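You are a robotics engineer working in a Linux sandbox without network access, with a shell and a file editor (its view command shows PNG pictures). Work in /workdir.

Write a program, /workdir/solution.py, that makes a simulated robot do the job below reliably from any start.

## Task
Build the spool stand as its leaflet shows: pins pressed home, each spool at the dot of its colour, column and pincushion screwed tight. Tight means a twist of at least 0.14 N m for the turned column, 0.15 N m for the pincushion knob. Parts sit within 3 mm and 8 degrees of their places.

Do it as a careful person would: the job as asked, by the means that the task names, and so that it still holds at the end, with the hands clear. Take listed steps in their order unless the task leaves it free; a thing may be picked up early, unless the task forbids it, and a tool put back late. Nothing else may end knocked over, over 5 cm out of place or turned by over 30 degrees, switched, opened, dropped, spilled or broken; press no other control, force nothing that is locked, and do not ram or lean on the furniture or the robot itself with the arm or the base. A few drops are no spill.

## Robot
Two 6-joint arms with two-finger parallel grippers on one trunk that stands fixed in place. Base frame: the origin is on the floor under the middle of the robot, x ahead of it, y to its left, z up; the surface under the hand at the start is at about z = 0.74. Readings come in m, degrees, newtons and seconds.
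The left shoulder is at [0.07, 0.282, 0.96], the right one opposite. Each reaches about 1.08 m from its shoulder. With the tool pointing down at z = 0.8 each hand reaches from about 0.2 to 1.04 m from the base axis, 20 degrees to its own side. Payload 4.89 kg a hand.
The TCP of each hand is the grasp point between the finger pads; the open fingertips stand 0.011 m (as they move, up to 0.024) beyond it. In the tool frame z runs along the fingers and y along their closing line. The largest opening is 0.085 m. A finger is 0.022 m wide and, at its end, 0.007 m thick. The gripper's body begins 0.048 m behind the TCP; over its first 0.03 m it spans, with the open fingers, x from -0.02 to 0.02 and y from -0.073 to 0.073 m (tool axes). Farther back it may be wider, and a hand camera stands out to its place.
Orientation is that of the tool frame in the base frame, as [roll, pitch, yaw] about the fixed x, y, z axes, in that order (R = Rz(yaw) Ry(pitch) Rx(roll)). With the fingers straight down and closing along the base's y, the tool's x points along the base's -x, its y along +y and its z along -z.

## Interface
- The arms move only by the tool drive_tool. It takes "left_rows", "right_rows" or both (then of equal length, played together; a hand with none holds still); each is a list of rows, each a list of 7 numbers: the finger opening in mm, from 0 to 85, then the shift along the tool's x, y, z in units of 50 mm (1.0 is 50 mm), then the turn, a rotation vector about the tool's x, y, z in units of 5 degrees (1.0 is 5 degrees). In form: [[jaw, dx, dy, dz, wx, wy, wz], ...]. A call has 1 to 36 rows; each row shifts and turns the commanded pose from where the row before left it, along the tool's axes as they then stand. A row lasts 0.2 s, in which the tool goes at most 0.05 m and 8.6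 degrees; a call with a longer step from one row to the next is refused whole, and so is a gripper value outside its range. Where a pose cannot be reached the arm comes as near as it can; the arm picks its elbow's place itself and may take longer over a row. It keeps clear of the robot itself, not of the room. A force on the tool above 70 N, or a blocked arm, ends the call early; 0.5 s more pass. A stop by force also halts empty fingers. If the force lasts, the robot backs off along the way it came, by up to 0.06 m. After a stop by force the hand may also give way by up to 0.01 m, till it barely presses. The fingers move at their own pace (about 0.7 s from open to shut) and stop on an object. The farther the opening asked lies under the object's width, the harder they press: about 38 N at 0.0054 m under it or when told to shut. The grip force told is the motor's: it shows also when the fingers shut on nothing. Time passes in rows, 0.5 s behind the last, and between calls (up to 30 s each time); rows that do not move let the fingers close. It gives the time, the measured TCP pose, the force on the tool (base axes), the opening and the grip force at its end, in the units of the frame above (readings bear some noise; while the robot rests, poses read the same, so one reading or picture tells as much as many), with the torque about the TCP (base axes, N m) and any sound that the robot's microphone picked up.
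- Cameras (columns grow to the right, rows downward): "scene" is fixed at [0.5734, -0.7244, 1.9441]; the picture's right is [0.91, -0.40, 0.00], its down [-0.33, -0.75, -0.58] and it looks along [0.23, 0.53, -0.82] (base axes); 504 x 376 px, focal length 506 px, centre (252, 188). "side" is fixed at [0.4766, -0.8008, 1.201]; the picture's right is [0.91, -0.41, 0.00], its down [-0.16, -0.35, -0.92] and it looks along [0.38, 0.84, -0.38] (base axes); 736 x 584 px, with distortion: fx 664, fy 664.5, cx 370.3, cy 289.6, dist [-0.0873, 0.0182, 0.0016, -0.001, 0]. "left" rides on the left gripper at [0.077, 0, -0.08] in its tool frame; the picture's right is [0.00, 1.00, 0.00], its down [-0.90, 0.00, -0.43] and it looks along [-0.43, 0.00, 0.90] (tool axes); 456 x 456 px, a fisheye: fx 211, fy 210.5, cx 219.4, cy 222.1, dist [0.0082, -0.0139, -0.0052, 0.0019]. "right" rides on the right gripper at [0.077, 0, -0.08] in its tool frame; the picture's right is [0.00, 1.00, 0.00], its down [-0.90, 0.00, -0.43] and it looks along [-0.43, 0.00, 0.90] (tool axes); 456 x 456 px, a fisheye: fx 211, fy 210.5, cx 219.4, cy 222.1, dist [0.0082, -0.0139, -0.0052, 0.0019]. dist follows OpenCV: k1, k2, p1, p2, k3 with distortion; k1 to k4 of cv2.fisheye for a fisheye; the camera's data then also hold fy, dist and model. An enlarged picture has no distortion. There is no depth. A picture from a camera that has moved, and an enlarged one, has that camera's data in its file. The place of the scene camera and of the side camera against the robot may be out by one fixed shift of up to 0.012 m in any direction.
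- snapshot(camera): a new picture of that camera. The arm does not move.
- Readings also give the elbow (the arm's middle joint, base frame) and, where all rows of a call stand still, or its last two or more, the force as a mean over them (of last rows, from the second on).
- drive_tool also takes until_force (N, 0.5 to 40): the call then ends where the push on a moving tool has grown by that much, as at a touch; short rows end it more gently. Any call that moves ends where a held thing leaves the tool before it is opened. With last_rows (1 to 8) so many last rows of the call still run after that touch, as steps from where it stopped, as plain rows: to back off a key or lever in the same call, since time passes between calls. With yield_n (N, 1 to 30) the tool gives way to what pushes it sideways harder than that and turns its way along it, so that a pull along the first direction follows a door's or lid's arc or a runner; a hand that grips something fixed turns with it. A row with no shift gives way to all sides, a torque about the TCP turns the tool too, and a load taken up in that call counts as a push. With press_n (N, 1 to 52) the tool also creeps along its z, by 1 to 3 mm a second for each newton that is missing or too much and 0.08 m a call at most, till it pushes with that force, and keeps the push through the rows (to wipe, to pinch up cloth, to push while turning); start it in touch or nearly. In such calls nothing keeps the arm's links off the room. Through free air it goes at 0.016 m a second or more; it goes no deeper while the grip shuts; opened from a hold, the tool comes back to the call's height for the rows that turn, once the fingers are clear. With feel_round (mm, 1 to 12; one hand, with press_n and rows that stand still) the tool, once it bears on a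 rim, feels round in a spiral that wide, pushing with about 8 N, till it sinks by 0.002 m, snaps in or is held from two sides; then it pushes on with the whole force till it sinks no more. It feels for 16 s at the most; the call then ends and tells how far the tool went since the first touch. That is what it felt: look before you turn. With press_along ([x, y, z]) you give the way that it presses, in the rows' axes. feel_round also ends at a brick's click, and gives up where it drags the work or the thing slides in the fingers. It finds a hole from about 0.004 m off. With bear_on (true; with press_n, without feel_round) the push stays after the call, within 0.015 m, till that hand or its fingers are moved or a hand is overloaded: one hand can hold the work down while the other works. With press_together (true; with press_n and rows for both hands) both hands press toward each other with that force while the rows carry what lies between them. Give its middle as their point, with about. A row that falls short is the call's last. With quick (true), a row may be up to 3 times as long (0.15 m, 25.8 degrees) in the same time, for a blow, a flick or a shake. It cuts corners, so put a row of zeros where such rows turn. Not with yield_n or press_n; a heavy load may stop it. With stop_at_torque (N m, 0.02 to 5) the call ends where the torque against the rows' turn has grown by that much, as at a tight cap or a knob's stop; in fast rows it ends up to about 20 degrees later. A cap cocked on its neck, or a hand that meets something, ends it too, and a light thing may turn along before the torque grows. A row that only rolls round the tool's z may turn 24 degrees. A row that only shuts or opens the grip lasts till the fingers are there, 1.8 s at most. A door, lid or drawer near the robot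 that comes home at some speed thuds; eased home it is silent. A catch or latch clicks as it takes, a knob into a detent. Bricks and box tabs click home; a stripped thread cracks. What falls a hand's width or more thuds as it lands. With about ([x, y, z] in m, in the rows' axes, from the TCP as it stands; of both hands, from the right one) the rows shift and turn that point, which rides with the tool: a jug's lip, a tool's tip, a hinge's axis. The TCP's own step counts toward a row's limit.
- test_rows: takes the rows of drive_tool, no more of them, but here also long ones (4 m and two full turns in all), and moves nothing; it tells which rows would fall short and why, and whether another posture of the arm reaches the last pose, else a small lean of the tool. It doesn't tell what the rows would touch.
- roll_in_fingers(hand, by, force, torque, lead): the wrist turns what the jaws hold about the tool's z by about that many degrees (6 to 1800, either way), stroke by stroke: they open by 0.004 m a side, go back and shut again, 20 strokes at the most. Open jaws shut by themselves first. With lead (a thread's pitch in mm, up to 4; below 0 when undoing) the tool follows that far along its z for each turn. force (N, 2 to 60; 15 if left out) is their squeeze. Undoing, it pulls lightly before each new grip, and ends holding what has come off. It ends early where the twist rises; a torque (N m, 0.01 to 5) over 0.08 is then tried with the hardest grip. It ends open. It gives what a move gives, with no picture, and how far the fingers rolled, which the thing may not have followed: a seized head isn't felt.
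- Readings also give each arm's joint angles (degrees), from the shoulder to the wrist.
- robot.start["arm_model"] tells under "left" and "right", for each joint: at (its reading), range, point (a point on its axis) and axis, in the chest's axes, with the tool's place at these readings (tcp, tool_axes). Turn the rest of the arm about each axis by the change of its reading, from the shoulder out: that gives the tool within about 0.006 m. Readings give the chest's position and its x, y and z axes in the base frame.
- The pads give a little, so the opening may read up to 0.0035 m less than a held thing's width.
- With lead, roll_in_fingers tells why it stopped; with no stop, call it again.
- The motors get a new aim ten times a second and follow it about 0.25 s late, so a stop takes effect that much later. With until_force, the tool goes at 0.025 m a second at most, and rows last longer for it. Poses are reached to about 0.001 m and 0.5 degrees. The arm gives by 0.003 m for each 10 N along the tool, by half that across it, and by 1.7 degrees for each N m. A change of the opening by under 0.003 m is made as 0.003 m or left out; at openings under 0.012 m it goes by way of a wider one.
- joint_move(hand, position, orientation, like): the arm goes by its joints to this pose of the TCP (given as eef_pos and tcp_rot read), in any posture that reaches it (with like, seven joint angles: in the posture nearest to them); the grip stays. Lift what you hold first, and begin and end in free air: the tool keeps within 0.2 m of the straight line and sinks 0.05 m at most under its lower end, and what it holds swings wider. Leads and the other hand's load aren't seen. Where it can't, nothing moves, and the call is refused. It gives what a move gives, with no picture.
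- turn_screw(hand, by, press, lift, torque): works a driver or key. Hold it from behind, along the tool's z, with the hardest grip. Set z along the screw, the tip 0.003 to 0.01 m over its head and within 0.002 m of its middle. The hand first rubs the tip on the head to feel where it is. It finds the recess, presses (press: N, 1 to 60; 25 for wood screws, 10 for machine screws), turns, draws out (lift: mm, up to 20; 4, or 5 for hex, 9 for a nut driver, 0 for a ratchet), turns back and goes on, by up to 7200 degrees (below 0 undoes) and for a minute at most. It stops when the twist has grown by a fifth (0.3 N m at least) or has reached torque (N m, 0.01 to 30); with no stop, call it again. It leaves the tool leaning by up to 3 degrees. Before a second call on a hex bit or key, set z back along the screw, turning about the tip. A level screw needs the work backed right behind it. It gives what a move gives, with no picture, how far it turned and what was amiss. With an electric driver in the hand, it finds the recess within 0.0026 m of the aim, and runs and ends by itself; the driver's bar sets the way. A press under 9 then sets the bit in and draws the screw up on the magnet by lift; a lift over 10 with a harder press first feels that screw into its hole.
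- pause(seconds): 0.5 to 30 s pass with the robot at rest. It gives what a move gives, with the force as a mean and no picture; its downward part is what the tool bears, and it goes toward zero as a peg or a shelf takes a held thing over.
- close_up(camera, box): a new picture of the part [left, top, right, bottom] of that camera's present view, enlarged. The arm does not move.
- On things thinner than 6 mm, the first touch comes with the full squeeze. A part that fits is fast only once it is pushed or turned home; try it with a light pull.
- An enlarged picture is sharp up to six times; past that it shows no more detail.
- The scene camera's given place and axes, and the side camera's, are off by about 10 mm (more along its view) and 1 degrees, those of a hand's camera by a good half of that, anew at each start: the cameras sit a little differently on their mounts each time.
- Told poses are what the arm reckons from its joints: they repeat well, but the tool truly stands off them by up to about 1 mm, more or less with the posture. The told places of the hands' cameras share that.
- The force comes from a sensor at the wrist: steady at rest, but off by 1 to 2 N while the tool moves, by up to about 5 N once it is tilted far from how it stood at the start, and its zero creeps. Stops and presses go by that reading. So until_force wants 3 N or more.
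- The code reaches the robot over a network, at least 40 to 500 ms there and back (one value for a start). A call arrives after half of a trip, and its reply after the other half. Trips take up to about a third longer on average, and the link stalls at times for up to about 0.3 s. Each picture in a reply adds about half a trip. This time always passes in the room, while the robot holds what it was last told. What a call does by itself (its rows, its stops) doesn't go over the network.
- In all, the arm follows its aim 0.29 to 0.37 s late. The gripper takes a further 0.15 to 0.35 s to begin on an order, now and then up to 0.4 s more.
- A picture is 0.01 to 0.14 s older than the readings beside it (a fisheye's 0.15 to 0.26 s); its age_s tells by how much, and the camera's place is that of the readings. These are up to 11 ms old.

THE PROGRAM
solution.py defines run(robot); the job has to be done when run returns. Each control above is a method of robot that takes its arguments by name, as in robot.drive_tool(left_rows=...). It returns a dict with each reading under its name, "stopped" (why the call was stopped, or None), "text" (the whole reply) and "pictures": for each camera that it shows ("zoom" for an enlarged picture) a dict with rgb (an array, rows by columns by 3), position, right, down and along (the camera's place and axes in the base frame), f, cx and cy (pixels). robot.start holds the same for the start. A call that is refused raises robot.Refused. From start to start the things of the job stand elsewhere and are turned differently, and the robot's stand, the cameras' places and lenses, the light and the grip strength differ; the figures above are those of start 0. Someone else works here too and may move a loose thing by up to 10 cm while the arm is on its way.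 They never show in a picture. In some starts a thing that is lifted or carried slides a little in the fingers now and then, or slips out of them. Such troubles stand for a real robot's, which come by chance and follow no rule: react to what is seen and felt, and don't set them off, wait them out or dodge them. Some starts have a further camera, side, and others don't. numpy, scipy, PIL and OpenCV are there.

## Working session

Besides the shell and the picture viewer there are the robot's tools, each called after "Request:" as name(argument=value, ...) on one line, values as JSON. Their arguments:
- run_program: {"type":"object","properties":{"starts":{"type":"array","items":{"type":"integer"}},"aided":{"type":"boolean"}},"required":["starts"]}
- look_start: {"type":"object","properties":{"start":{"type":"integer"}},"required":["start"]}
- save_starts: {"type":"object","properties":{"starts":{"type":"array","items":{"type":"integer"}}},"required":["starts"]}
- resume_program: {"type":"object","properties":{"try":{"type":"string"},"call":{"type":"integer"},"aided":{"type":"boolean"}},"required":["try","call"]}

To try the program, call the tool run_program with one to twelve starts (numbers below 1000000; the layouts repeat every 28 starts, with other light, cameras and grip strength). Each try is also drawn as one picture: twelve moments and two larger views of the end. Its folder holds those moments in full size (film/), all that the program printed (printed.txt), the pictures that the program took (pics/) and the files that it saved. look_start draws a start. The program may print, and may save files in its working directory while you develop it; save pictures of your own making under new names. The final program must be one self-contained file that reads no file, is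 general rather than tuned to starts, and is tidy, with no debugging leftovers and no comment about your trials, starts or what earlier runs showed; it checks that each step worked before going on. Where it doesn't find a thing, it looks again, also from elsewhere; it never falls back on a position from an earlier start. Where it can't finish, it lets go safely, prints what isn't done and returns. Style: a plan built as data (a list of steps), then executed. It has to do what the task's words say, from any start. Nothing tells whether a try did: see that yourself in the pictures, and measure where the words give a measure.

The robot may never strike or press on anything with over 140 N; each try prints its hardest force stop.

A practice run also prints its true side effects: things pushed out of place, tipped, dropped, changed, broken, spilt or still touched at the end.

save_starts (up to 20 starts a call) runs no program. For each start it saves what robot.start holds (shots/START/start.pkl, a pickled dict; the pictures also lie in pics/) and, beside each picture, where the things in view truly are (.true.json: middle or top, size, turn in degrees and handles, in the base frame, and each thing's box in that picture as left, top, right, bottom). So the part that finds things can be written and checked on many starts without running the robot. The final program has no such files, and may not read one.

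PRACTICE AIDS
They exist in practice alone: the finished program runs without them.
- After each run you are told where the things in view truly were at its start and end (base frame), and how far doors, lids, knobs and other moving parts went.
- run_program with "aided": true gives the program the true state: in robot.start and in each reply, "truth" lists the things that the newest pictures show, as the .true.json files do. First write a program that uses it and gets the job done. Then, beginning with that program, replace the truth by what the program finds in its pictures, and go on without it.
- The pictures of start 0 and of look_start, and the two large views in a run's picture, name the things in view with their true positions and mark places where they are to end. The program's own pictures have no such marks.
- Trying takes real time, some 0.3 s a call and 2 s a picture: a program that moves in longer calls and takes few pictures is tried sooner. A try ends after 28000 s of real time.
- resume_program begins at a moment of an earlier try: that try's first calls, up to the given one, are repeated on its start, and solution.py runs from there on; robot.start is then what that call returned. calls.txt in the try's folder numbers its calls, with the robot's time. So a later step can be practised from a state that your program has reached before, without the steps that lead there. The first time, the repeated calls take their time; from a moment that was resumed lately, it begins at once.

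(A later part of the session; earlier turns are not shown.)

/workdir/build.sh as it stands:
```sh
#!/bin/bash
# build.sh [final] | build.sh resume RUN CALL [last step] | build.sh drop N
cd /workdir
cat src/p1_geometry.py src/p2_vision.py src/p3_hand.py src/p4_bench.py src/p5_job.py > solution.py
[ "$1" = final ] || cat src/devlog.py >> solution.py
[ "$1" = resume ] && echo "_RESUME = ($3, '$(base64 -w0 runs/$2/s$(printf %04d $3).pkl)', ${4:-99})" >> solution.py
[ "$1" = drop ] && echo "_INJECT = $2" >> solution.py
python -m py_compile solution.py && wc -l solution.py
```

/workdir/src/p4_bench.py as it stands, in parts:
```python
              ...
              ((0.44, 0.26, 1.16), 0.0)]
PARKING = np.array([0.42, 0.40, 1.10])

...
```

View /workdir/tmp/m.jpg

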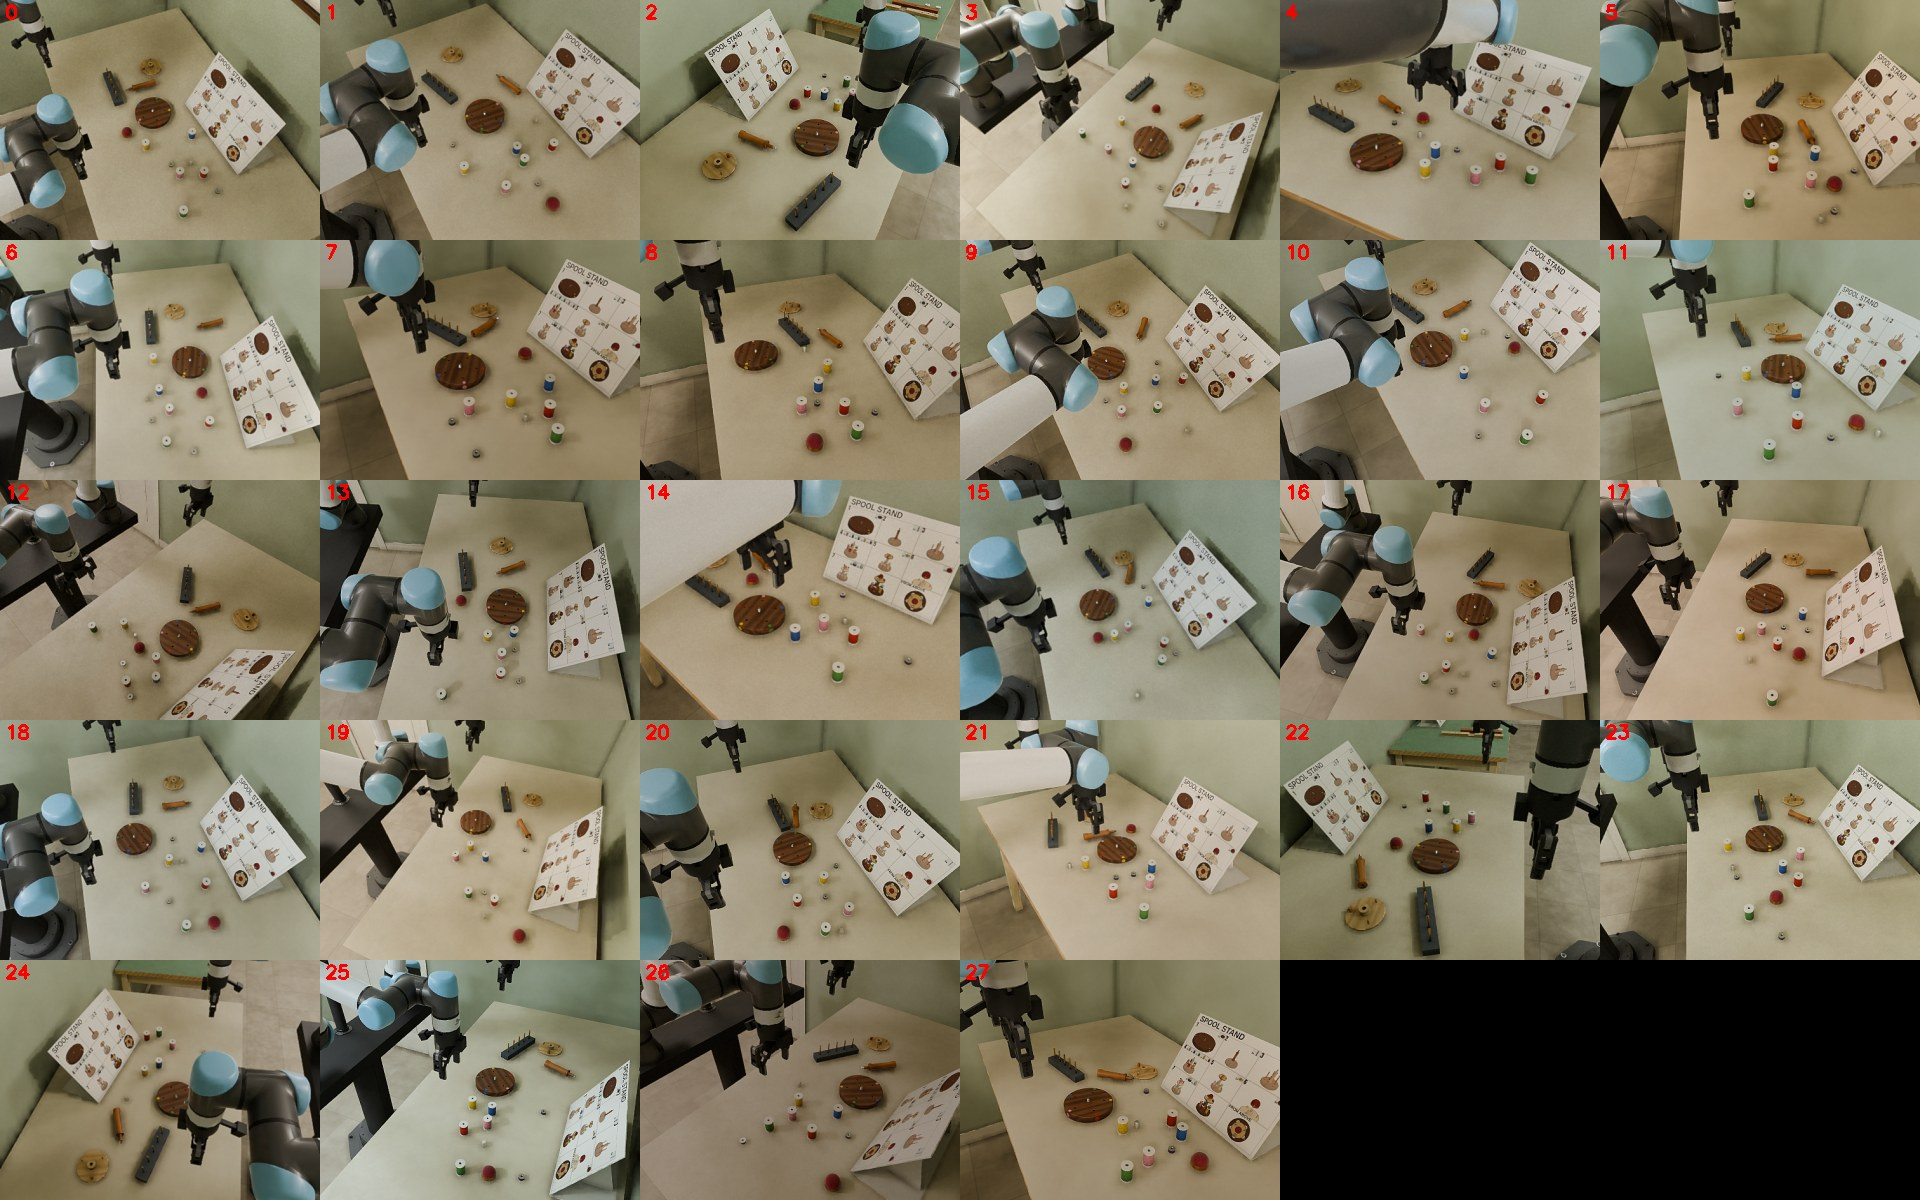

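```bash
cd /workdir && cat > solution.py <<'E'
import cv2, numpy as np
from scipy.spatial.transform import Rotation
def run(robot):
    def axes(z, x):
        z = np.array(z, float); z /= np.linalg.norm(z); x = np.array(x, float); x -= x @ z * z; x /= np.linalg.norm(x)
        return [float(v) for v in Rotation.from_matrix(np.column_stack([x, np.cross(z, x), z])).as_euler('xyz', degrees=True)]
    for k, (hand, pos, z, x) in enumerate([('right', [0.6, -0.05, 1.25], [-0.2, 1, 0.2], [0, 0, 1]), ('right', [0.6, -0.35, 1.2], [0.3, 0, -1], [-1, 0, 0]), ('left', [0.6, 0.05, 1.25], [-0.2, -1, 0.2], [0, 0, 1])]):
        try:
            robot.joint_move(hand=hand, position=pos, orientation=axes(z, x))
            if k != 1: cv2.imwrite(f'wall{k}.png', robot.snapshot(camera=hand)['pictures'][hand]['rgb'][:, :, ::-1])
        except robot.Refused as e: print(k, e)
E
```

```text
(no output)
```

Request:
run_program(starts=[7])

```text
start 7: the program ran to its end; ended at 13 s after 5 calls; force stops 0; side effects: none; picture: runs/024_start7/film.png
truly, at the start (base frame, m): spool stand base middle [0.711, 0.001, 0.758], turned 57.0 degrees; red quilting spool middle [0.861, -0.286, 0.765], turned -60.0 degrees; yellow quilting spool middle [0.785, -0.202, 0.765], turned 70.0 degrees; green quilting spool middle [0.826, -0.365, 0.765], turned 20.0 degrees; blue quilting spool middle [0.927, -0.197, 0.765], turned 124.0 degrees; pink quilting spool middle [0.662, -0.174, 0.765], turned 169.0 degrees; bobbin deck middle [0.968, 0.326, 0.753], turned 10.0 degrees; steel thimble middle [0.793, -0.269, 0.751], turned 142.0 degrees; full bobbin middle [0.601, -0.186, 0.746], turned -171.0 degrees; full bobbin middle [0.615, -0.311, 0.746], turned 100.0 degrees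; turned column middle [0.913, 0.195, 0.756], turned 24.0 degrees; pincushion knob middle [0.951, -0.024, 0.759], turned -38.0 degrees; brass spool pin middle [0.715, 0.313, 0.781], turned -158.0 degrees; brass spool pin middle [0.731, 0.276, 0.781], turned -158.0 degrees; brass spool pin middle [0.746, 0.239, 0.781], turned -158.0 degrees; brass spool pin middle [0.761, 0.202, 0.781], turned -158.0 degrees
truly, at the end (base frame, m): spool stand base middle [0.711, 0.001, 0.758], turned 57.0 degrees; red quilting spool middle [0.861, -0.286, 0.765], turned -60.0 degrees; yellow quilting spool middle [0.785, -0.202, 0.765], turned 70.0 degrees; green quilting spool middle [0.826, -0.365, 0.765], turned 20.0 degrees; blue quilting spool middle [0.927, -0.197, 0.765], turned 124.0 degrees; pink quilting spool middle [0.662, -0.174, 0.765], turned 169.0 degrees; bobbin deck middle [0.968, 0.326, 0.753], turned 10.0 degrees; steel thimble middle [0.793, -0.269, 0.751], turned 142.0 degrees; full bobbin middle [0.601, -0.186, 0.746], turned -171.0 degrees; full bobbin middle [0.615, -0.311, 0.746], turned 100.0 degrees; turned column middle [0.913, 0.195, 0.756], turned 24.0 degrees; pincushion knob middle [0.951, -0.024, 0.759], turned -38.0 degrees; brass spool pin middle [0.715, 0.313, 0.781], turned -158.0 degrees; brass spool pin middle [0.731, 0.276, 0.781], turned -158.0 degrees; brass spool pin middle [0.746, 0.239, 0.781], turned -158.0 degrees; brass spool pin middle [0.761, 0.202, 0.781], turned -158.0 degrees
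```

```bash
cd /workdir && python -c "
import cv2,numpy as np
cv2.imwrite('tmp/m.jpg',np.hstack([cv2.resize(cv2.imread(f'runs/024_start7/wall{k}.png'),None,fx=1.5,fy=1.5) for k in (0,2)]))"
```

```text
(no output)
```

View /workdir/tmp/m.jpg

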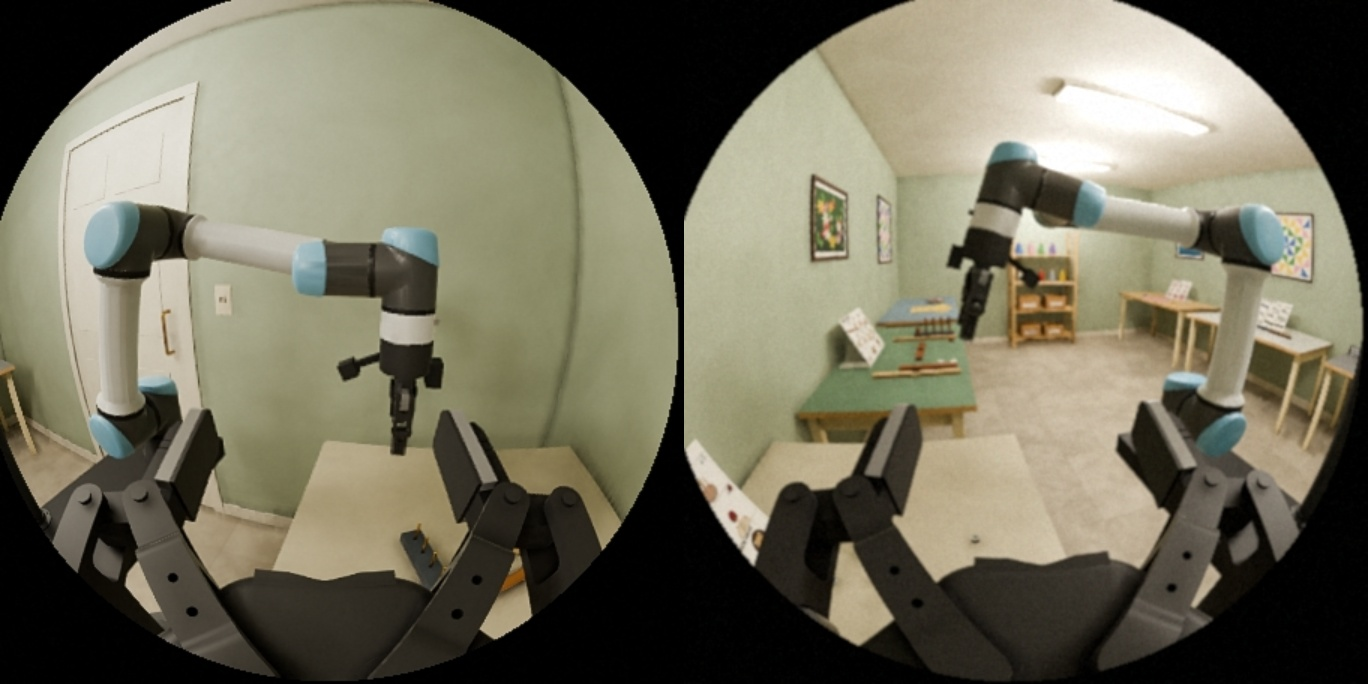

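```bash
cd /workdir && export OMP_NUM_THREADS=1 && sed -i 's/^PARKING = np.array(\[0.42, 0.40, 1.10\])/PARKING = np.array([0.36, 0.44, 1.30])/' src/p4_bench.py && grep -n "^PARKING" src/p4_bench.py && ./build.sh && cat t_mock.py | head -60; (timeout 400 python t_mock.py 609 2>&1 | tail -15)
```

```text
17:PARKING = np.array([0.36, 0.44, 1.30])
1996 solution.py
"""Runs the whole dev build against a kinematic mock with blank pictures."""
import os, sys, types, time, pickle, math, numpy as np
import t_dry, truthlib
from scipy.spatial.transform import Rotation
os.makedirs('tmp/mock',exist_ok=True)
src=open('solution.py').read(); here=os.getcwd()
def make(s, fails=0):
    fb=t_dry.fake_bench(s); st=truthlib.start(s%28)
    os.chdir('tmp/mock'); S=types.ModuleType('M'); sys.modules['M']=S; exec(compile(src,here+'/solution.py','exec'),S.__dict__)
    class R:
        class Refused(Exception): pass
        start=st; t=0.0; longest=0; turned=0; fails=0
        def __init__(r):
            r.pose={n:S.frame(Rotation.from_euler('xyz',st[n+'_tcp_rot'],degrees=True).as_matrix(),st[n+'_eef_pos']) for n in('left','right')}
            r.gap={'left':.085,'right':.085}; r.fails=fails
        def reply(r,**k):
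            d=dict(t=r.t,stopped=None)
            for n,side in(('left',1),('right',-1)):
                P=r.pose[n]; d[n+'_eef_pos']=list(P[:3,3]); d[n+'_tcp_rot']=list(Rotation.from_matrix(P[:3,:3]).as_euler('xyz',degrees=True))
                d[n+'_ft_force']=[0,0,0]; d[n+'_ft_torque']=[0,0,k.get('tz',0)]; d[n+'_finger_gap']=r.gap[n]; d[n+'_grip_force']=0
                d[n+'_joint angles']=[0]*6+[side*S.posture(side,P)[5]/S.DEG]
            return dict(d,**k)
        def drive_tool(r,**k):
            n='left' if 'left_rows' in k else 'right'; rows=np.array(k[n+'_rows']); side=1 if n=='left' else -1
            assert 1<=len(rows)<=36; mv=S._state.get('move'); out={}
            for row in rows:
                assert np.linalg.norm(row[1:4])<=1.0001, row
                assert np.linalg.norm(row[4:])*5<=(24 if np.abs(row[1:6]).max()<1e-3 else 8.6), row
                r.pose[n]=r.pose[n]@S.shift(*row[1:4]*.05)@S.turn(*row[4:]*5*S.DEG); r.t+=.2
                if S.joints_for(side,r.pose[n],0) is None: print('   out of reach',n,r.pose[n][:3,3],S.posture(side,r.pose[n])/S.DEG)
            r.t+=1; r.gap[n]=rows[-1,0]/1000 or mv.grasp.width
            if k.get('until_force')==4:
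                stop={'press':.005,'screw':.005}.get(mv.step.joint,0)
                if r.fails and mv.step.host: r.fails-=1; stop=mv.step.lead_in+.002
                r.pose[n]=S.raised(r.pose[n],.006+stop); out['stopped']='force'; r.turned=0
            if 'stop_at_torque' in k:
                r.turned+=1
                if r.turned>3: out['stopped']='torque'; r.tz=.08
            if 7.5<k.get('press_n',0)<8.5: r.tz+=.04; out['tz']=r.tz
            if k.get('press_n',0)>15: out['heard']='snap'
            return r.reply(**out)
        def close_up(r,camera,box):
            assert box[2]>box[0] and box[3]>box[1], box
            return dict(pictures=dict(zoom=dict(rgb=np.full((456,456,3),128,np.uint8),f=600.,cx=228,cy=228)))
    S._wrap(S.Builder,'take',lambda b,m:S._state.update(move=m)); S._wrap(S.Builder,'enter',lambda b,m:S._state.update(move=m))
    fit=S.Bench.fit; S.Bench.fit=lambda *a,**k:(fit(*a,**k),True)[1]
    settle=S.settle; S.settle=lambda v,c,t,p,*a:(settle(v,c,t,p,*a),(1.0,p))[1]
    def recognise(b,views,thing,anew): return 1.0,(thing.pose if thing.pose is not None else fb.bench.things[thing.name].pose)
    def rec(b,views,thing,anew):
        sc,p=recognise(b,views,thing,anew); return (sc,p) if p is not None else (0.0,None)
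    S.Bench.recognise=rec
    S.View.median=lambda *a:np.array([170.,160,135])
    def calibrate(b,h):
        for tool in b.calibration_poses(h): b.fly(h,tool)
    S.Bench.calibrate=calibrate
    r=R(); t=time.time(); S.run(r); print(s,'sim',round(r.t),'real',round(time.time()-t),flush=True); os.chdir(here)
for a in sys.argv[1:]: make(int(a.split(':')[0]),int((a+':0').split(':')[1]))
   out of reach left [0.6 0.1 0.9] [-11.6  62.4  99.  -59.4 -11.2   6.6]
   out of reach left [0.6 0.1 0.9] [-11.6  61.5  95.3 -59.4 -11.2   6.6]
   out of reach left [0.6 0.1 0.9] [-11.6  61.5  95.3 -59.4 -11.2   6.6]
The spool stand is built.
609 sim 926 real 110
```

```bash
cd /workdir && rm -rf src_v7 && cp -r src src_v7 && ./build.sh
```

```text
1996 solution.py
```

Request:
run_program(starts=[610,611,612,613,614,615,616,617,618,619,620,621])

```text
start 610: the program ran to its end; ended at 1679 s after 726 calls; force stops 0; side effects: none; picture: runs/025_start610/film.png
truly, at the start (base frame, m): spool stand base middle [0.796, 0.052, 0.758], turned -1.0 degrees; red quilting spool middle [0.936, -0.316, 0.765], turned 45.0 degrees; yellow quilting spool middle [0.754, -0.117, 0.765], turned -68.0 degrees; green quilting spool middle [0.822, -0.242, 0.765], turned -173.0 degrees; blue quilting spool middle [0.861, -0.094, 0.765], turned 44.0 degrees; pink quilting spool middle [0.705, -0.191, 0.765], turned -20.0 degrees; bobbin deck middle [0.939, 0.332, 0.753], turned 97.0 degrees; steel thimble middle [0.777, -0.172, 0.751], turned -167.0 degrees; full bobbin middle [1.017, -0.249, 0.746], turned 49.0 degrees; full bobbin middle [0.9, -0.242, 0.746], turned 21.0 degrees; turned column middle [1.025, 0.176, 0.756], turned -50.0 degrees; pincushion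 knob middle [0.957, 0.02, 0.759], turned 135.0 degrees; brass spool pin middle [0.729, 0.391, 0.781], turned -159.0 degrees; brass spool pin middle [0.743, 0.353, 0.781], turned -159.0 degrees; brass spool pin middle [0.757, 0.316, 0.781], turned -159.0 degrees; brass spool pin middle [0.771, 0.278, 0.781], turned -159.0 degrees
truly, at the end (base frame, m): spool stand base middle [0.741, -0.001, 0.758], turned -2.0 degrees; red quilting spool middle [0.738, -0.055, 0.789], turned 103.0 degrees; yellow quilting spool middle [0.791, -0.019, 0.789], turned -133.0 degrees; green quilting spool middle [0.775, 0.042, 0.789], turned -151.0 degrees; blue quilting spool middle [0.71, 0.045, 0.789], turned 3.0 degrees; pink quilting spool middle [0.688, -0.016, 0.789], turned -19.0 degrees; bobbin deck middle [0.741, -0.001, 0.892], turned -3.0 degrees; steel thimble middle [0.739, -0.044, 0.898], turned -95.0 degrees; full bobbin middle [0.705, 0.023, 0.893], turned 17.0 degrees; full bobbin middle [0.78, 0.019, 0.893], turned 47.0 degrees; turned column middle [0.741, -0.001, 0.84], turned -29.0 degrees; pincushion knob middle [0.741, -0.001, 0.924], turned 85.0 degrees; brass spool pin middle [0.689, -0.016, 0.785], turned 180.0 degrees; brass spool pin middle [0.711, 0.044, 0.785], turned 94.0 degrees; brass spool pin middle [0.774, 0.042, 0.785], turned 171.0 degrees; brass spool pin middle [0.792, -0.019, 0.785], turned -170.0 degrees
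pin 1: the pin 1 slipped out of the fingers
pin 1: the pin 1 slipped out of the fingers
pin 1: the pin 1 slipped out of the fingers
deck: the deck is not on its seat
The spool stand is built.

start 611: the program ran to its end; ended at 1446 s after 552 calls; force stops 0; side effects: none; picture: runs/025_start611/film.png
truly, at the start (base frame, m): spool stand base middle [0.878, 0.049, 0.758], turned -69.0 degrees; red quilting spool middle [0.935, -0.234, 0.765], turned -75.0 degrees; yellow quilting spool middle [0.713, 0.019, 0.765], turned 66.0 degrees; green quilting spool middle [0.74, -0.332, 0.765], turned 131.0 degrees; blue quilting spool middle [0.9, -0.159, 0.765], turned -32.0 degrees; pink quilting spool middle [0.988, -0.104, 0.765], turned -153.0 degrees; bobbin deck middle [1.108, 0.347, 0.753], turned 180.0 degrees; steel thimble middle [0.717, -0.102, 0.751], turned -99.0 degrees; full bobbin middle [0.821, -0.42, 0.746], turned 133.0 degrees; full bobbin middle [0.725, -0.151, 0.746], turned -159.0 degrees; turned column middle [1.091, 0.157, 0.756], turned -37.0 degrees; pincushion knob middle [0.842, -0.283, 0.759], turned -81.0 degrees; brass spool pin middle [0.922, 0.384, 0.781], turned 175.0 degrees; brass spool pin middle [0.919, 0.344, 0.781], turned 175.0 degrees; brass spool pin middle [0.916, 0.304, 0.781], turned 175.0 degrees; brass spool pin middle [0.912, 0.264, 0.781], turned 175.0 degrees
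truly, at the end (base frame, m): spool stand base middle [0.731, 0.008, 0.758], turned -72.0 degrees; red quilting spool middle [0.679, -0.009, 0.789], turned -57.0 degrees; yellow quilting spool middle [0.731, -0.045, 0.789], turned 125.0 degrees; green quilting spool middle [0.783, -0.008, 0.789], turned 143.0 degrees; blue quilting spool middle [0.763, 0.052, 0.789], turned -23.0 degrees; pink quilting spool middle [0.7, 0.052, 0.789], turned 138.0 degrees; bobbin deck middle [0.731, 0.008, 0.892], turned -72.0 degrees; steel thimble middle [0.69, -0.005, 0.898], turned -171.0 degrees; full bobbin middle [0.74, 0.05, 0.893], turned -136.0 degrees; full bobbin middle [0.763, -0.021, 0.893], turned 114.0 degrees; turned column middle [0.731, 0.008, 0.84], turned 0.0 degrees; pincushion knob middle [0.731, 0.008, 0.924], turned -79.0 degrees; brass spool pin middle [0.7, 0.052, 0.785], turned 142.0 degrees; brass spool pin middle [0.763, 0.052, 0.785], turned 25.0 degrees; brass spool pin middle [0.783, -0.008, 0.785], turned 72.0 degrees; brass spool pin middle [0.731, -0.046, 0.785], turned -180.0 degrees
The spool stand is built.

start 612: the program ran to its end; ended at 1248 s after 502 calls; force stops 0; side effects: none; picture: runs/025_start612/film.png
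truly, at the start (base frame, m): spool stand base middle [0.717, 0.0, 0.758], turned 34.0 degrees; red quilting spool middle [0.923, -0.337, 0.765], turned 164.0 degrees; yellow quilting spool middle [0.879, -0.11, 0.765], turned 170.0 degrees; green quilting spool middle [0.867, -0.376, 0.765], turned 160.0 degrees; blue quilting spool middle [0.825, -0.168, 0.765], turned 169.0 degrees; pink quilting spool middle [0.784, -0.299, 0.765], turned -87.0 degrees; bobbin deck middle [0.968, 0.339, 0.753], turned -161.0 degrees; steel thimble middle [0.926, 0.038, 0.751], turned -92.0 degrees; full bobbin middle [0.624, -0.298, 0.746], turned -94.0 degrees; full bobbin middle [0.642, -0.186, 0.746], turned 82.0 degrees; turned column middle [0.918, 0.172, 0.756], turned 121.0 degrees; pincushion knob middle [1.057, -0.423, 0.759], turned 92.0 degrees; brass spool pin middle [0.778, 0.331, 0.781], turned 167.0 degrees; brass spool pin middle [0.769, 0.292, 0.781], turned 167.0 degrees; brass spool pin middle [0.76, 0.253, 0.781], turned 167.0 degrees; brass spool pin middle [0.752, 0.214, 0.781], turned 167.0 degrees
truly, at the end (base frame, m): spool stand base middle [0.72, -0.002, 0.758], turned 33.0 degrees; red quilting spool middle [0.749, -0.048, 0.789], turned -102.0 degrees; yellow quilting spool middle [0.772, 0.012, 0.789], turned -160.0 degrees; green quilting spool middle [0.723, 0.053, 0.789], turned 96.0 degrees; blue quilting spool middle [0.669, 0.018, 0.789], turned 163.0 degrees; pink quilting spool middle [0.685, -0.044, 0.789], turned -36.0 degrees; bobbin deck middle [0.72, -0.002, 0.892], turned 33.0 degrees; steel thimble middle [0.743, -0.038, 0.898], turned -45.0 degrees; full bobbin middle [0.677, -0.004, 0.893], turned -91.0 degrees; full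 bobbin middle [0.739, 0.037, 0.893], turned 130.0 degrees; turned column middle [0.72, -0.002, 0.84], turned -28.0 degrees; pincushion knob middle [0.72, -0.002, 0.924], turned 78.0 degrees; brass spool pin middle [0.749, -0.047, 0.785], turned -178.0 degrees; brass spool pin middle [0.772, 0.012, 0.785], turned 104.0 degrees; brass spool pin middle [0.723, 0.052, 0.785], turned 177.0 degrees; brass spool pin middle [0.669, 0.018, 0.785], turned -142.0 degrees
The spool stand is built.

start 613: the program ran to its end; ended at 1296 s after 517 calls; force stops 0; side effects: none; picture: runs/025_start613/film.png
truly, at the start (base frame, m): spool stand base middle [0.737, -0.005, 0.758], turned 137.0 degrees; red quilting spool middle [0.738, -0.309, 0.765], turned 37.0 degrees; yellow quilting spool middle [0.711, -0.176, 0.765], turned 153.0 degrees; green quilting spool middle [0.802, -0.463, 0.765], turned 89.0 degrees; blue quilting spool middle [0.794, -0.177, 0.765], turned -138.0 degrees; pink quilting spool middle [0.805, -0.249, 0.765], turned -55.0 degrees; bobbin deck middle [0.889, 0.341, 0.753], turned 4.0 degrees; steel thimble middle [0.827, -0.333, 0.751], turned 179.0 degrees; full bobbin middle [0.99, -0.404, 0.746], turned 70.0 degrees; full bobbin middle [0.976, -0.093, 0.746], turned 79.0 degrees; turned column middle [0.975, 0.183, 0.756], turned 3.0 degrees; pincushion knob middle [0.89, -0.438, 0.759], turned 94.0 degrees; brass spool pin middle [0.774, 0.352, 0.781], turned 160.0 degrees; brass spool pin middle [0.76, 0.315, 0.781], turned 160.0 degrees; brass spool pin middle [0.746, 0.277, 0.781], turned 160.0 degrees; brass spool pin middle [0.732, 0.24, 0.781], turned 160.0 degrees
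truly, at the end (base frame, m): spool stand base middle [0.737, -0.007, 0.758], turned 135.0 degrees; red quilting spool middle [0.776, 0.031, 0.789], turned -38.0 degrees; yellow quilting spool middle [0.712, 0.04, 0.789], turned 150.0 degrees; green quilting spool middle [0.683, -0.016, 0.789], turned 128.0 degrees; blue quilting spool middle [0.729, -0.061, 0.789], turned -72.0 degrees; pink quilting spool middle [0.786, -0.032, 0.789], turned 97.0 degrees; bobbin deck middle [0.736, -0.007, 0.892], turned 134.0 degrees; steel thimble middle [0.767, 0.022, 0.898], turned -137.0 degrees; full bobbin middle [0.695, 0.004, 0.893], turned 55.0 degrees; full bobbin middle [0.748, -0.049, 0.893], turned 168.0 degrees; turned column middle [0.737, -0.007, 0.84], turned -40.0 degrees; pincushion knob middle [0.737, -0.007, 0.924], turned 105.0 degrees; brass spool pin middle [0.775, 0.031, 0.785], turned -15.0 degrees; brass spool pin middle [0.713, 0.041, 0.785], turned 57.0 degrees; brass spool pin middle [0.684, -0.016, 0.785], turned 69.0 degrees; brass spool pin middle [0.728, -0.061, 0.785], turned 141.0 degrees
The spool stand is built.

start 614: the program ran to its end; ended at 1456 s after 620 calls; force stops 0; side effects: none; picture: runs/025_start614/film.png
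truly, at the start (base frame, m): spool stand base middle [0.875, 0.023, 0.758], turned -134.0 degrees; red quilting spool middle [0.848, -0.256, 0.765], turned 8.0 degrees; yellow quilting spool middle [0.723, -0.176, 0.765], turned -164.0 degrees; green quilting spool middle [0.716, -0.325, 0.765], turned -96.0 degrees; blue quilting spool middle [0.867, -0.131, 0.765], turned -174.0 degrees; pink quilting spool middle [0.747, -0.241, 0.765], turned 129.0 degrees; bobbin deck middle [0.777, 0.367, 0.753], turned -100.0 degrees; steel thimble middle [0.66, -0.097, 0.751], turned 50.0 degrees; full bobbin middle [0.944, -0.179, 0.746], turned -78.0 degrees; full bobbin middle [0.684, -0.419, 0.746], turned -169.0 degrees; turned column middle [0.859, 0.199, 0.756], turned -132.0 degrees; pincushion knob middle [0.994, -0.349, 0.759], turned 65.0 degrees; brass spool pin middle [0.707, 0.233, 0.781], turned 148.0 degrees; brass spool pin middle [0.686, 0.199, 0.781], turned 148.0 degrees; brass spool pin middle [0.664, 0.166, 0.781], turned 148.0 degrees; brass spool pin middle [0.643, 0.132, 0.781], turned 148.0 degrees
truly, at the end (base frame, m): spool stand base middle [0.742, 0.0, 0.758], turned -136.0 degrees; red quilting spool middle [0.704, 0.038, 0.789], turned -7.0 degrees; yellow quilting spool middle [0.694, -0.024, 0.789], turned -153.0 degrees; green quilting spool middle [0.75, -0.055, 0.789], turned 2.0 degrees; blue quilting spool middle [0.796, -0.01, 0.789], turned -169.0 degrees; pink quilting spool middle [0.768, 0.047, 0.789], turned 160.0 degrees; bobbin deck middle [0.742, -0.001, 0.892], turned -136.0 degrees; steel thimble middle [0.712, 0.031, 0.898], turned -12.0 degrees; full bobbin middle [0.784, 0.009, 0.893], turned -64.0 degrees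; full bobbin middle [0.73, -0.043, 0.893], turned -77.0 degrees; turned column middle [0.742, 0.0, 0.84], turned 53.0 degrees; pincushion knob middle [0.742, 0.0, 0.924], turned 56.0 degrees; brass spool pin middle [0.705, 0.039, 0.785], turned 74.0 degrees; brass spool pin middle [0.694, -0.024, 0.785], turned -16.0 degrees; brass spool pin middle [0.75, -0.054, 0.785], turned 149.0 degrees; brass spool pin middle [0.795, -0.01, 0.785], turned -152.0 degrees
column: the column slipped out of the fingers
pin 2: the pin 2 is not on its seat
The spool stand is built.

start 615: the program ran to its end; ended at 1644 s after 657 calls; force stops 0; side effects: none; picture: runs/025_start615/film.png
truly, at the start (base frame, m): spool stand base middle [0.759, 0.045, 0.758], turned -5.0 degrees; red quilting spool middle [0.951, -0.165, 0.765], turned 156.0 degrees; yellow quilting spool middle [0.799, -0.12, 0.765], turned -154.0 degrees; green quilting spool middle [0.721, -0.276, 0.765], turned -96.0 degrees; blue quilting spool middle [0.938, -0.229, 0.765], turned -109.0 degrees; pink quilting spool middle [0.797, -0.262, 0.765], turned -44.0 degrees; bobbin deck middle [1.05, 0.147, 0.753], turned 176.0 degrees; steel thimble middle [0.849, -0.121, 0.751], turned -128.0 degrees; full bobbin middle [0.981, 0.023, 0.746], turned -28.0 degrees; full bobbin middle [0.882, -0.256, 0.746], turned 84.0 degrees; turned column middle [0.928, 0.155, 0.756], turned -32.0 degrees; pincushion knob middle [0.916, -0.334, 0.759], turned 179.0 degrees; brass spool pin middle [0.761, 0.393, 0.781], turned -169.0 degrees; brass spool pin middle [0.768, 0.354, 0.781], turned -169.0 degrees; brass spool pin middle [0.776, 0.315, 0.781], turned -169.0 degrees; brass spool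 pin middle [0.784, 0.276, 0.781], turned -169.0 degrees
truly, at the end (base frame, m): spool stand base middle [0.723, 0.031, 0.758], turned -7.0 degrees; red quilting spool middle [0.716, -0.023, 0.789], turned -163.0 degrees; yellow quilting spool middle [0.772, 0.008, 0.789], turned -14.0 degrees; green quilting spool middle [0.76, 0.071, 0.789], turned -79.0 degrees; blue quilting spool middle [0.696, 0.078, 0.789], turned -139.0 degrees; pink quilting spool middle [0.669, 0.021, 0.789], turned -33.0 degrees; bobbin deck middle [0.723, 0.031, 0.892], turned -7.0 degrees; steel thimble middle [0.718, -0.011, 0.898], turned -60.0 degrees; full bobbin middle [0.689, 0.058, 0.893], turned -21.0 degrees; full bobbin middle [0.763, 0.048, 0.893], turned 106.0 degrees; turned column middle [0.723, 0.031, 0.84], turned -176.0 degrees; pincushion knob middle [0.723, 0.031, 0.924], turned -177.0 degrees; brass spool pin middle [0.67, 0.02, 0.785], turned 136.0 degrees; brass spool pin middle [0.697, 0.078, 0.785], turned -32.0 degrees; brass spool pin middle [0.76, 0.07, 0.785], turned 17.0 degrees; brass spool pin middle [0.772, 0.008, 0.785], turned -55.0 degrees
column: the fingers touched something beside the column
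pin 4: the pin 4 slipped out of the fingers
pin 4: the pin 4 slipped out of the fingers
The spool stand is built.

start 616: the program ran to its end; ended at 1295 s after 513 calls; force stops 0; side effects: none; picture: runs/025_start616/film.png
truly, at the start (base frame, m): spool stand base middle [0.893, 0.123, 0.758], turned -1.0 degrees; red quilting spool middle [0.961, -0.248, 0.765], turned -79.0 degrees; yellow quilting spool middle [0.796, -0.033, 0.765], turned -30.0 degrees; green quilting spool middle [0.815, -0.36, 0.765], turned 114.0 degrees; blue quilting spool middle [1.001, -0.064, 0.765], turned 19.0 degrees; pink quilting spool middle [0.872, -0.211, 0.765], turned 103.0 degrees; bobbin deck middle [0.999, 0.407, 0.753], turned -83.0 degrees; steel thimble middle [0.937, -0.182, 0.751], turned 77.0 degrees; full bobbin middle [0.859, -0.153, 0.746], turned 53.0 degrees; full bobbin middle [0.98, -0.334, 0.746], turned 164.0 degrees; turned column middle [0.898, 0.296, 0.756], turned 153.0 degrees; pincushion knob middle [0.744, 0.068, 0.759], turned -40.0 degrees; brass spool pin middle [0.773, 0.422, 0.781], turned 178.0 degrees; brass spool pin middle [0.772, 0.382, 0.781], turned 178.0 degrees; brass spool pin middle [0.77, 0.342, 0.781], turned 178.0 degrees; brass spool pin middle [0.768, 0.302, 0.781], turned 178.0 degrees
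truly, at the end (base frame, m): spool stand base middle [0.702, 0.057, 0.758], turned -2.0 degrees; red quilting spool middle [0.699, 0.002, 0.789], turned -21.0 degrees; yellow quilting spool middle [0.752, 0.037, 0.789], turned -35.0 degrees; green quilting spool middle [0.736, 0.099, 0.789], turned 136.0 degrees; blue quilting spool middle [0.671, 0.102, 0.789], turned -37.0 degrees; pink quilting spool middle [0.649, 0.041, 0.789], turned 119.0 degrees; bobbin deck middle [0.702, 0.056, 0.892], turned -1.0 degrees; steel thimble middle [0.701, 0.013, 0.898], turned 167.0 degrees; full bobbin middle [0.739, 0.077, 0.893], turned 67.0 degrees; full bobbin middle [0.664, 0.079, 0.893], turned 133.0 degrees; turned column middle [0.702, 0.057, 0.84], turned -18.0 degrees; pincushion knob middle [0.702, 0.057, 0.924], turned -57.0 degrees; brass spool pin middle [0.65, 0.042, 0.785], turned 152.0 degrees; brass spool pin middle [0.672, 0.102, 0.785], turned 94.0 degrees; brass spool pin middle [0.735, 0.099, 0.785], turned 22.0 degrees; brass spool pin middle [0.752, 0.038, 0.785], turned -110.0 degrees
The spool stand is built.

start 617: the program ran to its end; ended at 1219 s after 497 calls; force stops 0; side effects: none; picture: runs/025_start617/film.png
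truly, at the start (base frame, m): spool stand base middle [0.84, -0.062, 0.758], turned 175.0 degrees; red quilting spool middle [0.988, -0.328, 0.765], turned -96.0 degrees; yellow quilting spool middle [0.646, -0.235, 0.765], turned 122.0 degrees; green quilting spool middle [0.852, -0.323, 0.765], turned -114.0 degrees; blue quilting spool middle [0.859, -0.266, 0.765], turned -169.0 degrees; pink quilting spool middle [0.735, -0.373, 0.765], turned 137.0 degrees; bobbin deck middle [0.901, 0.353, 0.753], turned 37.0 degrees; steel thimble middle [1.013, -0.195, 0.751], turned 138.0 degrees; full bobbin middle [0.659, -0.114, 0.746], turned -7.0 degrees; full bobbin middle [0.849, -0.415, 0.746], turned 55.0 degrees; turned column middle [1.026, 0.037, 0.756], turned 82.0 degrees; pincushion knob middle [0.845, -0.502, 0.759], turned -28.0 degrees; brass spool pin middle [0.724, 0.255, 0.781], turned -167.0 degrees; brass spool pin middle [0.733, 0.216, 0.781], turned -167.0 degrees; brass spool pin middle [0.743, 0.177, 0.781], turned -167.0 degrees; brass spool pin middle [0.752, 0.138, 0.781], turned -167.0 degrees
truly, at the end (base frame, m): spool stand base middle [0.731, -0.032, 0.758], turned 174.0 degrees; red quilting spool middle [0.737, 0.023, 0.789], turned -163.0 degrees; yellow quilting spool middle [0.681, -0.009, 0.789], turned 129.0 degrees; green quilting spool middle [0.694, -0.072, 0.789], turned -112.0 degrees; blue quilting spool middle [0.758, -0.079, 0.789], turned -49.0 degrees; pink quilting spool middle [0.783, -0.02, 0.789], turned 179.0 degrees; bobbin deck middle [0.731, -0.032, 0.892], turned 173.0 degrees; steel thimble middle [0.736, 0.011, 0.898], turned 57.0 degrees; full bobbin middle [0.691, -0.049, 0.893], turned -30.0 degrees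; full bobbin middle [0.765, -0.057, 0.893], turned 34.0 degrees; turned column middle [0.731, -0.032, 0.84], turned 26.0 degrees; pincushion knob middle [0.731, -0.031, 0.924], turned -5.0 degrees; brass spool pin middle [0.784, -0.02, 0.785], turned -48.0 degrees; brass spool pin middle [0.758, -0.078, 0.785], turned -150.0 degrees; brass spool pin middle [0.695, -0.072, 0.785], turned -72.0 degrees; brass spool pin middle [0.682, -0.009, 0.785], turned -114.0 degrees
The spool stand is built.

start 618: the program ran to its end; ended at 1389 s after 537 calls; force stops 0; side effects: none; picture: runs/025_start618/film.png
truly, at the start (base frame, m): spool stand base middle [0.762, 0.018, 0.758], turned 22.0 degrees; red quilting spool middle [0.913, -0.179, 0.765], turned -140.0 degrees; yellow quilting spool middle [0.765, -0.166, 0.765], turned -72.0 degrees; green quilting spool middle [0.796, -0.331, 0.765], turned 24.0 degrees; blue quilting spool middle [0.843, -0.201, 0.765], turned -162.0 degrees; pink quilting spool middle [0.738, -0.259, 0.765], turned 175.0 degrees; bobbin deck middle [0.989, 0.298, 0.753], turned -9.0 degrees; steel thimble middle [0.852, -0.258, 0.751], turned 26.0 degrees; full bobbin middle [0.915, -0.347, 0.746], turned 39.0 degrees; full bobbin middle [0.666, -0.223, 0.746], turned 132.0 degrees; turned column middle [0.934, 0.15, 0.756], turned -161.0 degrees; pincushion knob middle [0.924, -0.094, 0.759], turned 5.0 degrees; brass spool pin middle [0.66, 0.331, 0.781], turned 168.0 degrees; brass spool pin middle [0.652, 0.292, 0.781], turned 168.0 degrees; brass spool pin middle [0.643, 0.253, 0.781], turned 168.0 degrees; brass spool pin middle [0.635, 0.214, 0.781], turned 168.0 degrees
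truly, at the end (base frame, m): spool stand base middle [0.74, -0.001, 0.758], turned 21.0 degrees; red quilting spool middle [0.76, -0.052, 0.789], turned -59.0 degrees; yellow quilting spool middle [0.794, 0.002, 0.789], turned -54.0 degrees; green quilting spool middle [0.753, 0.051, 0.789], turned -51.0 degrees; blue quilting spool middle [0.694, 0.028, 0.789], turned -165.0 degrees; pink quilting spool middle [0.698, -0.036, 0.789], turned -146.0 degrees; bobbin deck middle [0.74, -0.001, 0.892], turned 21.0 degrees; steel thimble middle [0.756, -0.042, 0.898], turned -43.0 degrees; full bobbin middle [0.697, 0.005, 0.893], turned 30.0 degrees; full bobbin middle [0.767, 0.033, 0.893], turned -177.0 degrees; turned column middle [0.74, -0.001, 0.84], turned -149.0 degrees; pincushion knob middle [0.74, -0.001, 0.924], turned -9.0 degrees; brass spool pin middle [0.76, -0.052, 0.785], turned 171.0 degrees; brass spool pin middle [0.794, 0.002, 0.785], turned 93.0 degrees; brass spool pin middle [0.754, 0.051, 0.785], turned 165.0 degrees; brass spool pin middle [0.695, 0.028, 0.785], turned -138.0 degrees
column: the column is not where it was
The spool stand is built.

start 619: the program ran to its end; ended at 1357 s after 514 calls; force stops 0; side effects: none; picture: runs/025_start619/film.png
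truly, at the start (base frame, m): spool stand base middle [0.863, -0.13, 0.758], turned -85.0 degrees; red quilting spool middle [0.878, -0.371, 0.765], turned -163.0 degrees; yellow quilting spool middle [0.687, -0.117, 0.765], turned -156.0 degrees; green quilting spool middle [0.573, -0.285, 0.765], turned 33.0 degrees; blue quilting spool middle [0.853, -0.276, 0.765], turned 171.0 degrees; pink quilting spool middle [0.727, -0.283, 0.765], turned 94.0 degrees; bobbin deck middle [0.898, 0.32, 0.753], turned -122.0 degrees; steel thimble middle [0.926, -0.439, 0.751], turned -82.0 degrees; full bobbin middle [1.071, -0.417, 0.746], turned 150.0 degrees; full bobbin middle [1.002, -0.295, 0.746], turned -166.0 degrees; turned column middle [0.978, 0.099, 0.756], turned 77.0 degrees; pincushion knob middle [0.787, 0.061, 0.759], turned -86.0 degrees; brass spool pin middle [0.648, 0.222, 0.781], turned 173.0 degrees; brass spool pin middle [0.643, 0.182, 0.781], turned 173.0 degrees; brass spool pin middle [0.638, 0.142, 0.781], turned 173.0 degrees; brass spool pin middle [0.633, 0.103, 0.781], turned 173.0 degrees
truly, at the end (base frame, m): spool stand base middle [0.703, -0.062, 0.758], turned -83.0 degrees; red quilting spool middle [0.649, -0.069, 0.789], turned -141.0 degrees; yellow quilting spool middle [0.692, -0.116, 0.789], turned -91.0 degrees; green quilting spool middle [0.75, -0.089, 0.789], turned -176.0 degrees; blue quilting spool middle [0.743, -0.025, 0.789], turned 64.0 degrees; pink quilting spool middle [0.68, -0.013, 0.789], turned 29.0 degrees; bobbin deck middle [0.703, -0.062, 0.892], turned -83.0 degrees; steel thimble middle [0.661, -0.067, 0.898], turned -60.0 degrees; full bobbin middle [0.72, -0.022, 0.893], turned 51.0 degrees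; full bobbin middle [0.728, -0.096, 0.893], turned -40.0 degrees; turned column middle [0.703, -0.062, 0.84], turned 144.0 degrees; pincushion knob middle [0.703, -0.062, 0.924], turned -113.0 degrees; brass spool pin middle [0.649, -0.069, 0.785], turned -144.0 degrees; brass spool pin middle [0.692, -0.116, 0.785], turned -71.0 degrees; brass spool pin middle [0.75, -0.089, 0.785], turned -149.0 degrees; brass spool pin middle [0.742, -0.026, 0.785], turned -17.0 degrees
The spool stand is built.

start 620: the program ran to its end; ended at 1440 s after 564 calls; force stops 0; side effects: none; picture: runs/025_start620/film.png
truly, at the start (base frame, m): spool stand base middle [0.681, -0.037, 0.758], turned -26.0 degrees; red quilting spool middle [0.781, -0.409, 0.765], turned -13.0 degrees; yellow quilting spool middle [0.659, -0.22, 0.765], turned 120.0 degrees; green quilting spool middle [0.761, -0.505, 0.765], turned 139.0 degrees; blue quilting spool middle [0.748, -0.211, 0.765], turned -39.0 degrees; pink quilting spool middle [0.695, -0.362, 0.765], turned -160.0 degrees; bobbin deck middle [1.014, 0.337, 0.753], turned -127.0 degrees; steel thimble middle [0.821, -0.117, 0.751], turned -55.0 degrees; full bobbin middle [0.804, -0.262, 0.746], turned -107.0 degrees; full bobbin middle [0.851, 0.003, 0.746], turned -49.0 degrees; turned column middle [0.935, 0.065, 0.756], turned -122.0 degrees; pincushion knob middle [0.911, -0.083, 0.759], turned -105.0 degrees; brass spool pin middle [0.79, 0.305, 0.781], turned 167.0 degrees; brass spool pin middle [0.781, 0.266, 0.781], turned 167.0 degrees; brass spool pin middle [0.772, 0.227, 0.781], turned 167.0 degrees; brass spool pin middle [0.764, 0.188, 0.781], turned 167.0 degrees
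truly, at the end (base frame, m): spool stand base middle [0.683, -0.037, 0.758], turned -27.0 degrees; red quilting spool middle [0.658, -0.085, 0.789], turned 34.0 degrees; yellow quilting spool middle [0.721, -0.075, 0.789], turned -113.0 degrees; green quilting spool middle [0.732, -0.012, 0.789], turned 31.0 degrees; blue quilting spool middle [0.674, 0.016, 0.789], turned -86.0 degrees; pink quilting spool middle [0.629, -0.028, 0.789], turned -175.0 degrees; bobbin deck middle [0.683, -0.037, 0.892], turned -27.0 degrees; steel thimble middle [0.664, -0.074, 0.898], turned -8.0 degrees; full bobbin middle [0.66, 0.0, 0.893], turned -163.0 degrees; full bobbin middle [0.727, -0.034, 0.893], turned -31.0 degrees; turned column middle [0.683, -0.037, 0.84], turned -161.0 degrees; pincushion knob middle [0.683, -0.037, 0.924], turned -167.0 degrees; brass spool pin middle [0.659, -0.085, 0.785], turned -86.0 degrees; brass spool pin middle [0.721, -0.075, 0.785], turned -15.0 degrees; brass spool pin middle [0.731, -0.012, 0.785], turned 117.0 degrees; brass spool pin middle [0.675, 0.017, 0.785], turned -170.0 degrees
yellow spool: the fingers missed the yellow spool
knob: the knob slipped out of the fingers
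The spool stand is built.

start 621: the program ran to its end; ended at 1409 s after 495 calls; force stops 0; side effects: none; picture: runs/025_start621/film.png
truly, at the start (base frame, m): spool stand base middle [0.739, 0.009, 0.758], turned -77.0 degrees; red quilting spool middle [0.734, -0.201, 0.765], turned -172.0 degrees; yellow quilting spool middle [0.751, -0.139, 0.765], turned 86.0 degrees; green quilting spool middle [0.636, -0.322, 0.765], turned -14.0 degrees; blue quilting spool middle [0.885, -0.181, 0.765], turned 166.0 degrees; pink quilting spool middle [0.833, -0.289, 0.765], turned -133.0 degrees; bobbin deck middle [1.0, 0.174, 0.753], turned 169.0 degrees; steel thimble middle [0.821, -0.409, 0.751], turned -114.0 degrees; full bobbin middle [0.994, -0.26, 0.746], turned 94.0 degrees; full bobbin middle [0.868, -0.391, 0.746], turned -53.0 degrees; turned column middle [0.9, -0.064, 0.756], turned -102.0 degrees; pincushion knob middle [0.904, -0.307, 0.759], turned -5.0 degrees; brass spool pin middle [0.876, 0.318, 0.781], turned 142.0 degrees; brass spool pin middle [0.852, 0.287, 0.781], turned 142.0 degrees; brass spool pin middle [0.827, 0.255, 0.781], turned 142.0 degrees; brass spool pin middle [0.802, 0.224, 0.781], turned 142.0 degrees
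truly, at the end (base frame, m): spool stand base middle [0.742, 0.012, 0.758], turned -79.0 degrees; red quilting spool middle [0.689, 0.003, 0.789], turned -146.0 degrees; yellow quilting spool middle [0.735, -0.042, 0.789], turned -161.0 degrees; green quilting spool middle [0.79, -0.011, 0.789], turned -9.0 degrees; blue quilting spool middle [0.779, 0.051, 0.789], turned -177.0 degrees; pink quilting spool middle [0.715, 0.06, 0.789], turned 166.0 degrees; bobbin deck middle [0.742, 0.012, 0.892], turned -79.0 degrees; steel thimble middle [0.701, 0.004, 0.898], turned -88.0 degrees; full bobbin middle [0.77, -0.02, 0.893], turned -135.0 degrees; full bobbin middle [0.756, 0.053, 0.893], turned 17.0 degrees; turned column middle [0.742, 0.012, 0.84], turned -154.0 degrees; pincushion knob middle [0.742, 0.012, 0.924], turned 4.0 degrees; brass spool pin middle [0.689, 0.002, 0.785], turned 56.0 degrees; brass spool pin middle [0.735, -0.042, 0.785], turned 143.0 degrees; brass spool pin middle [0.791, -0.011, 0.785], turned 124.0 degrees; brass spool pin middle [0.779, 0.051, 0.785], turned -19.0 degrees
The spool stand is built.
```

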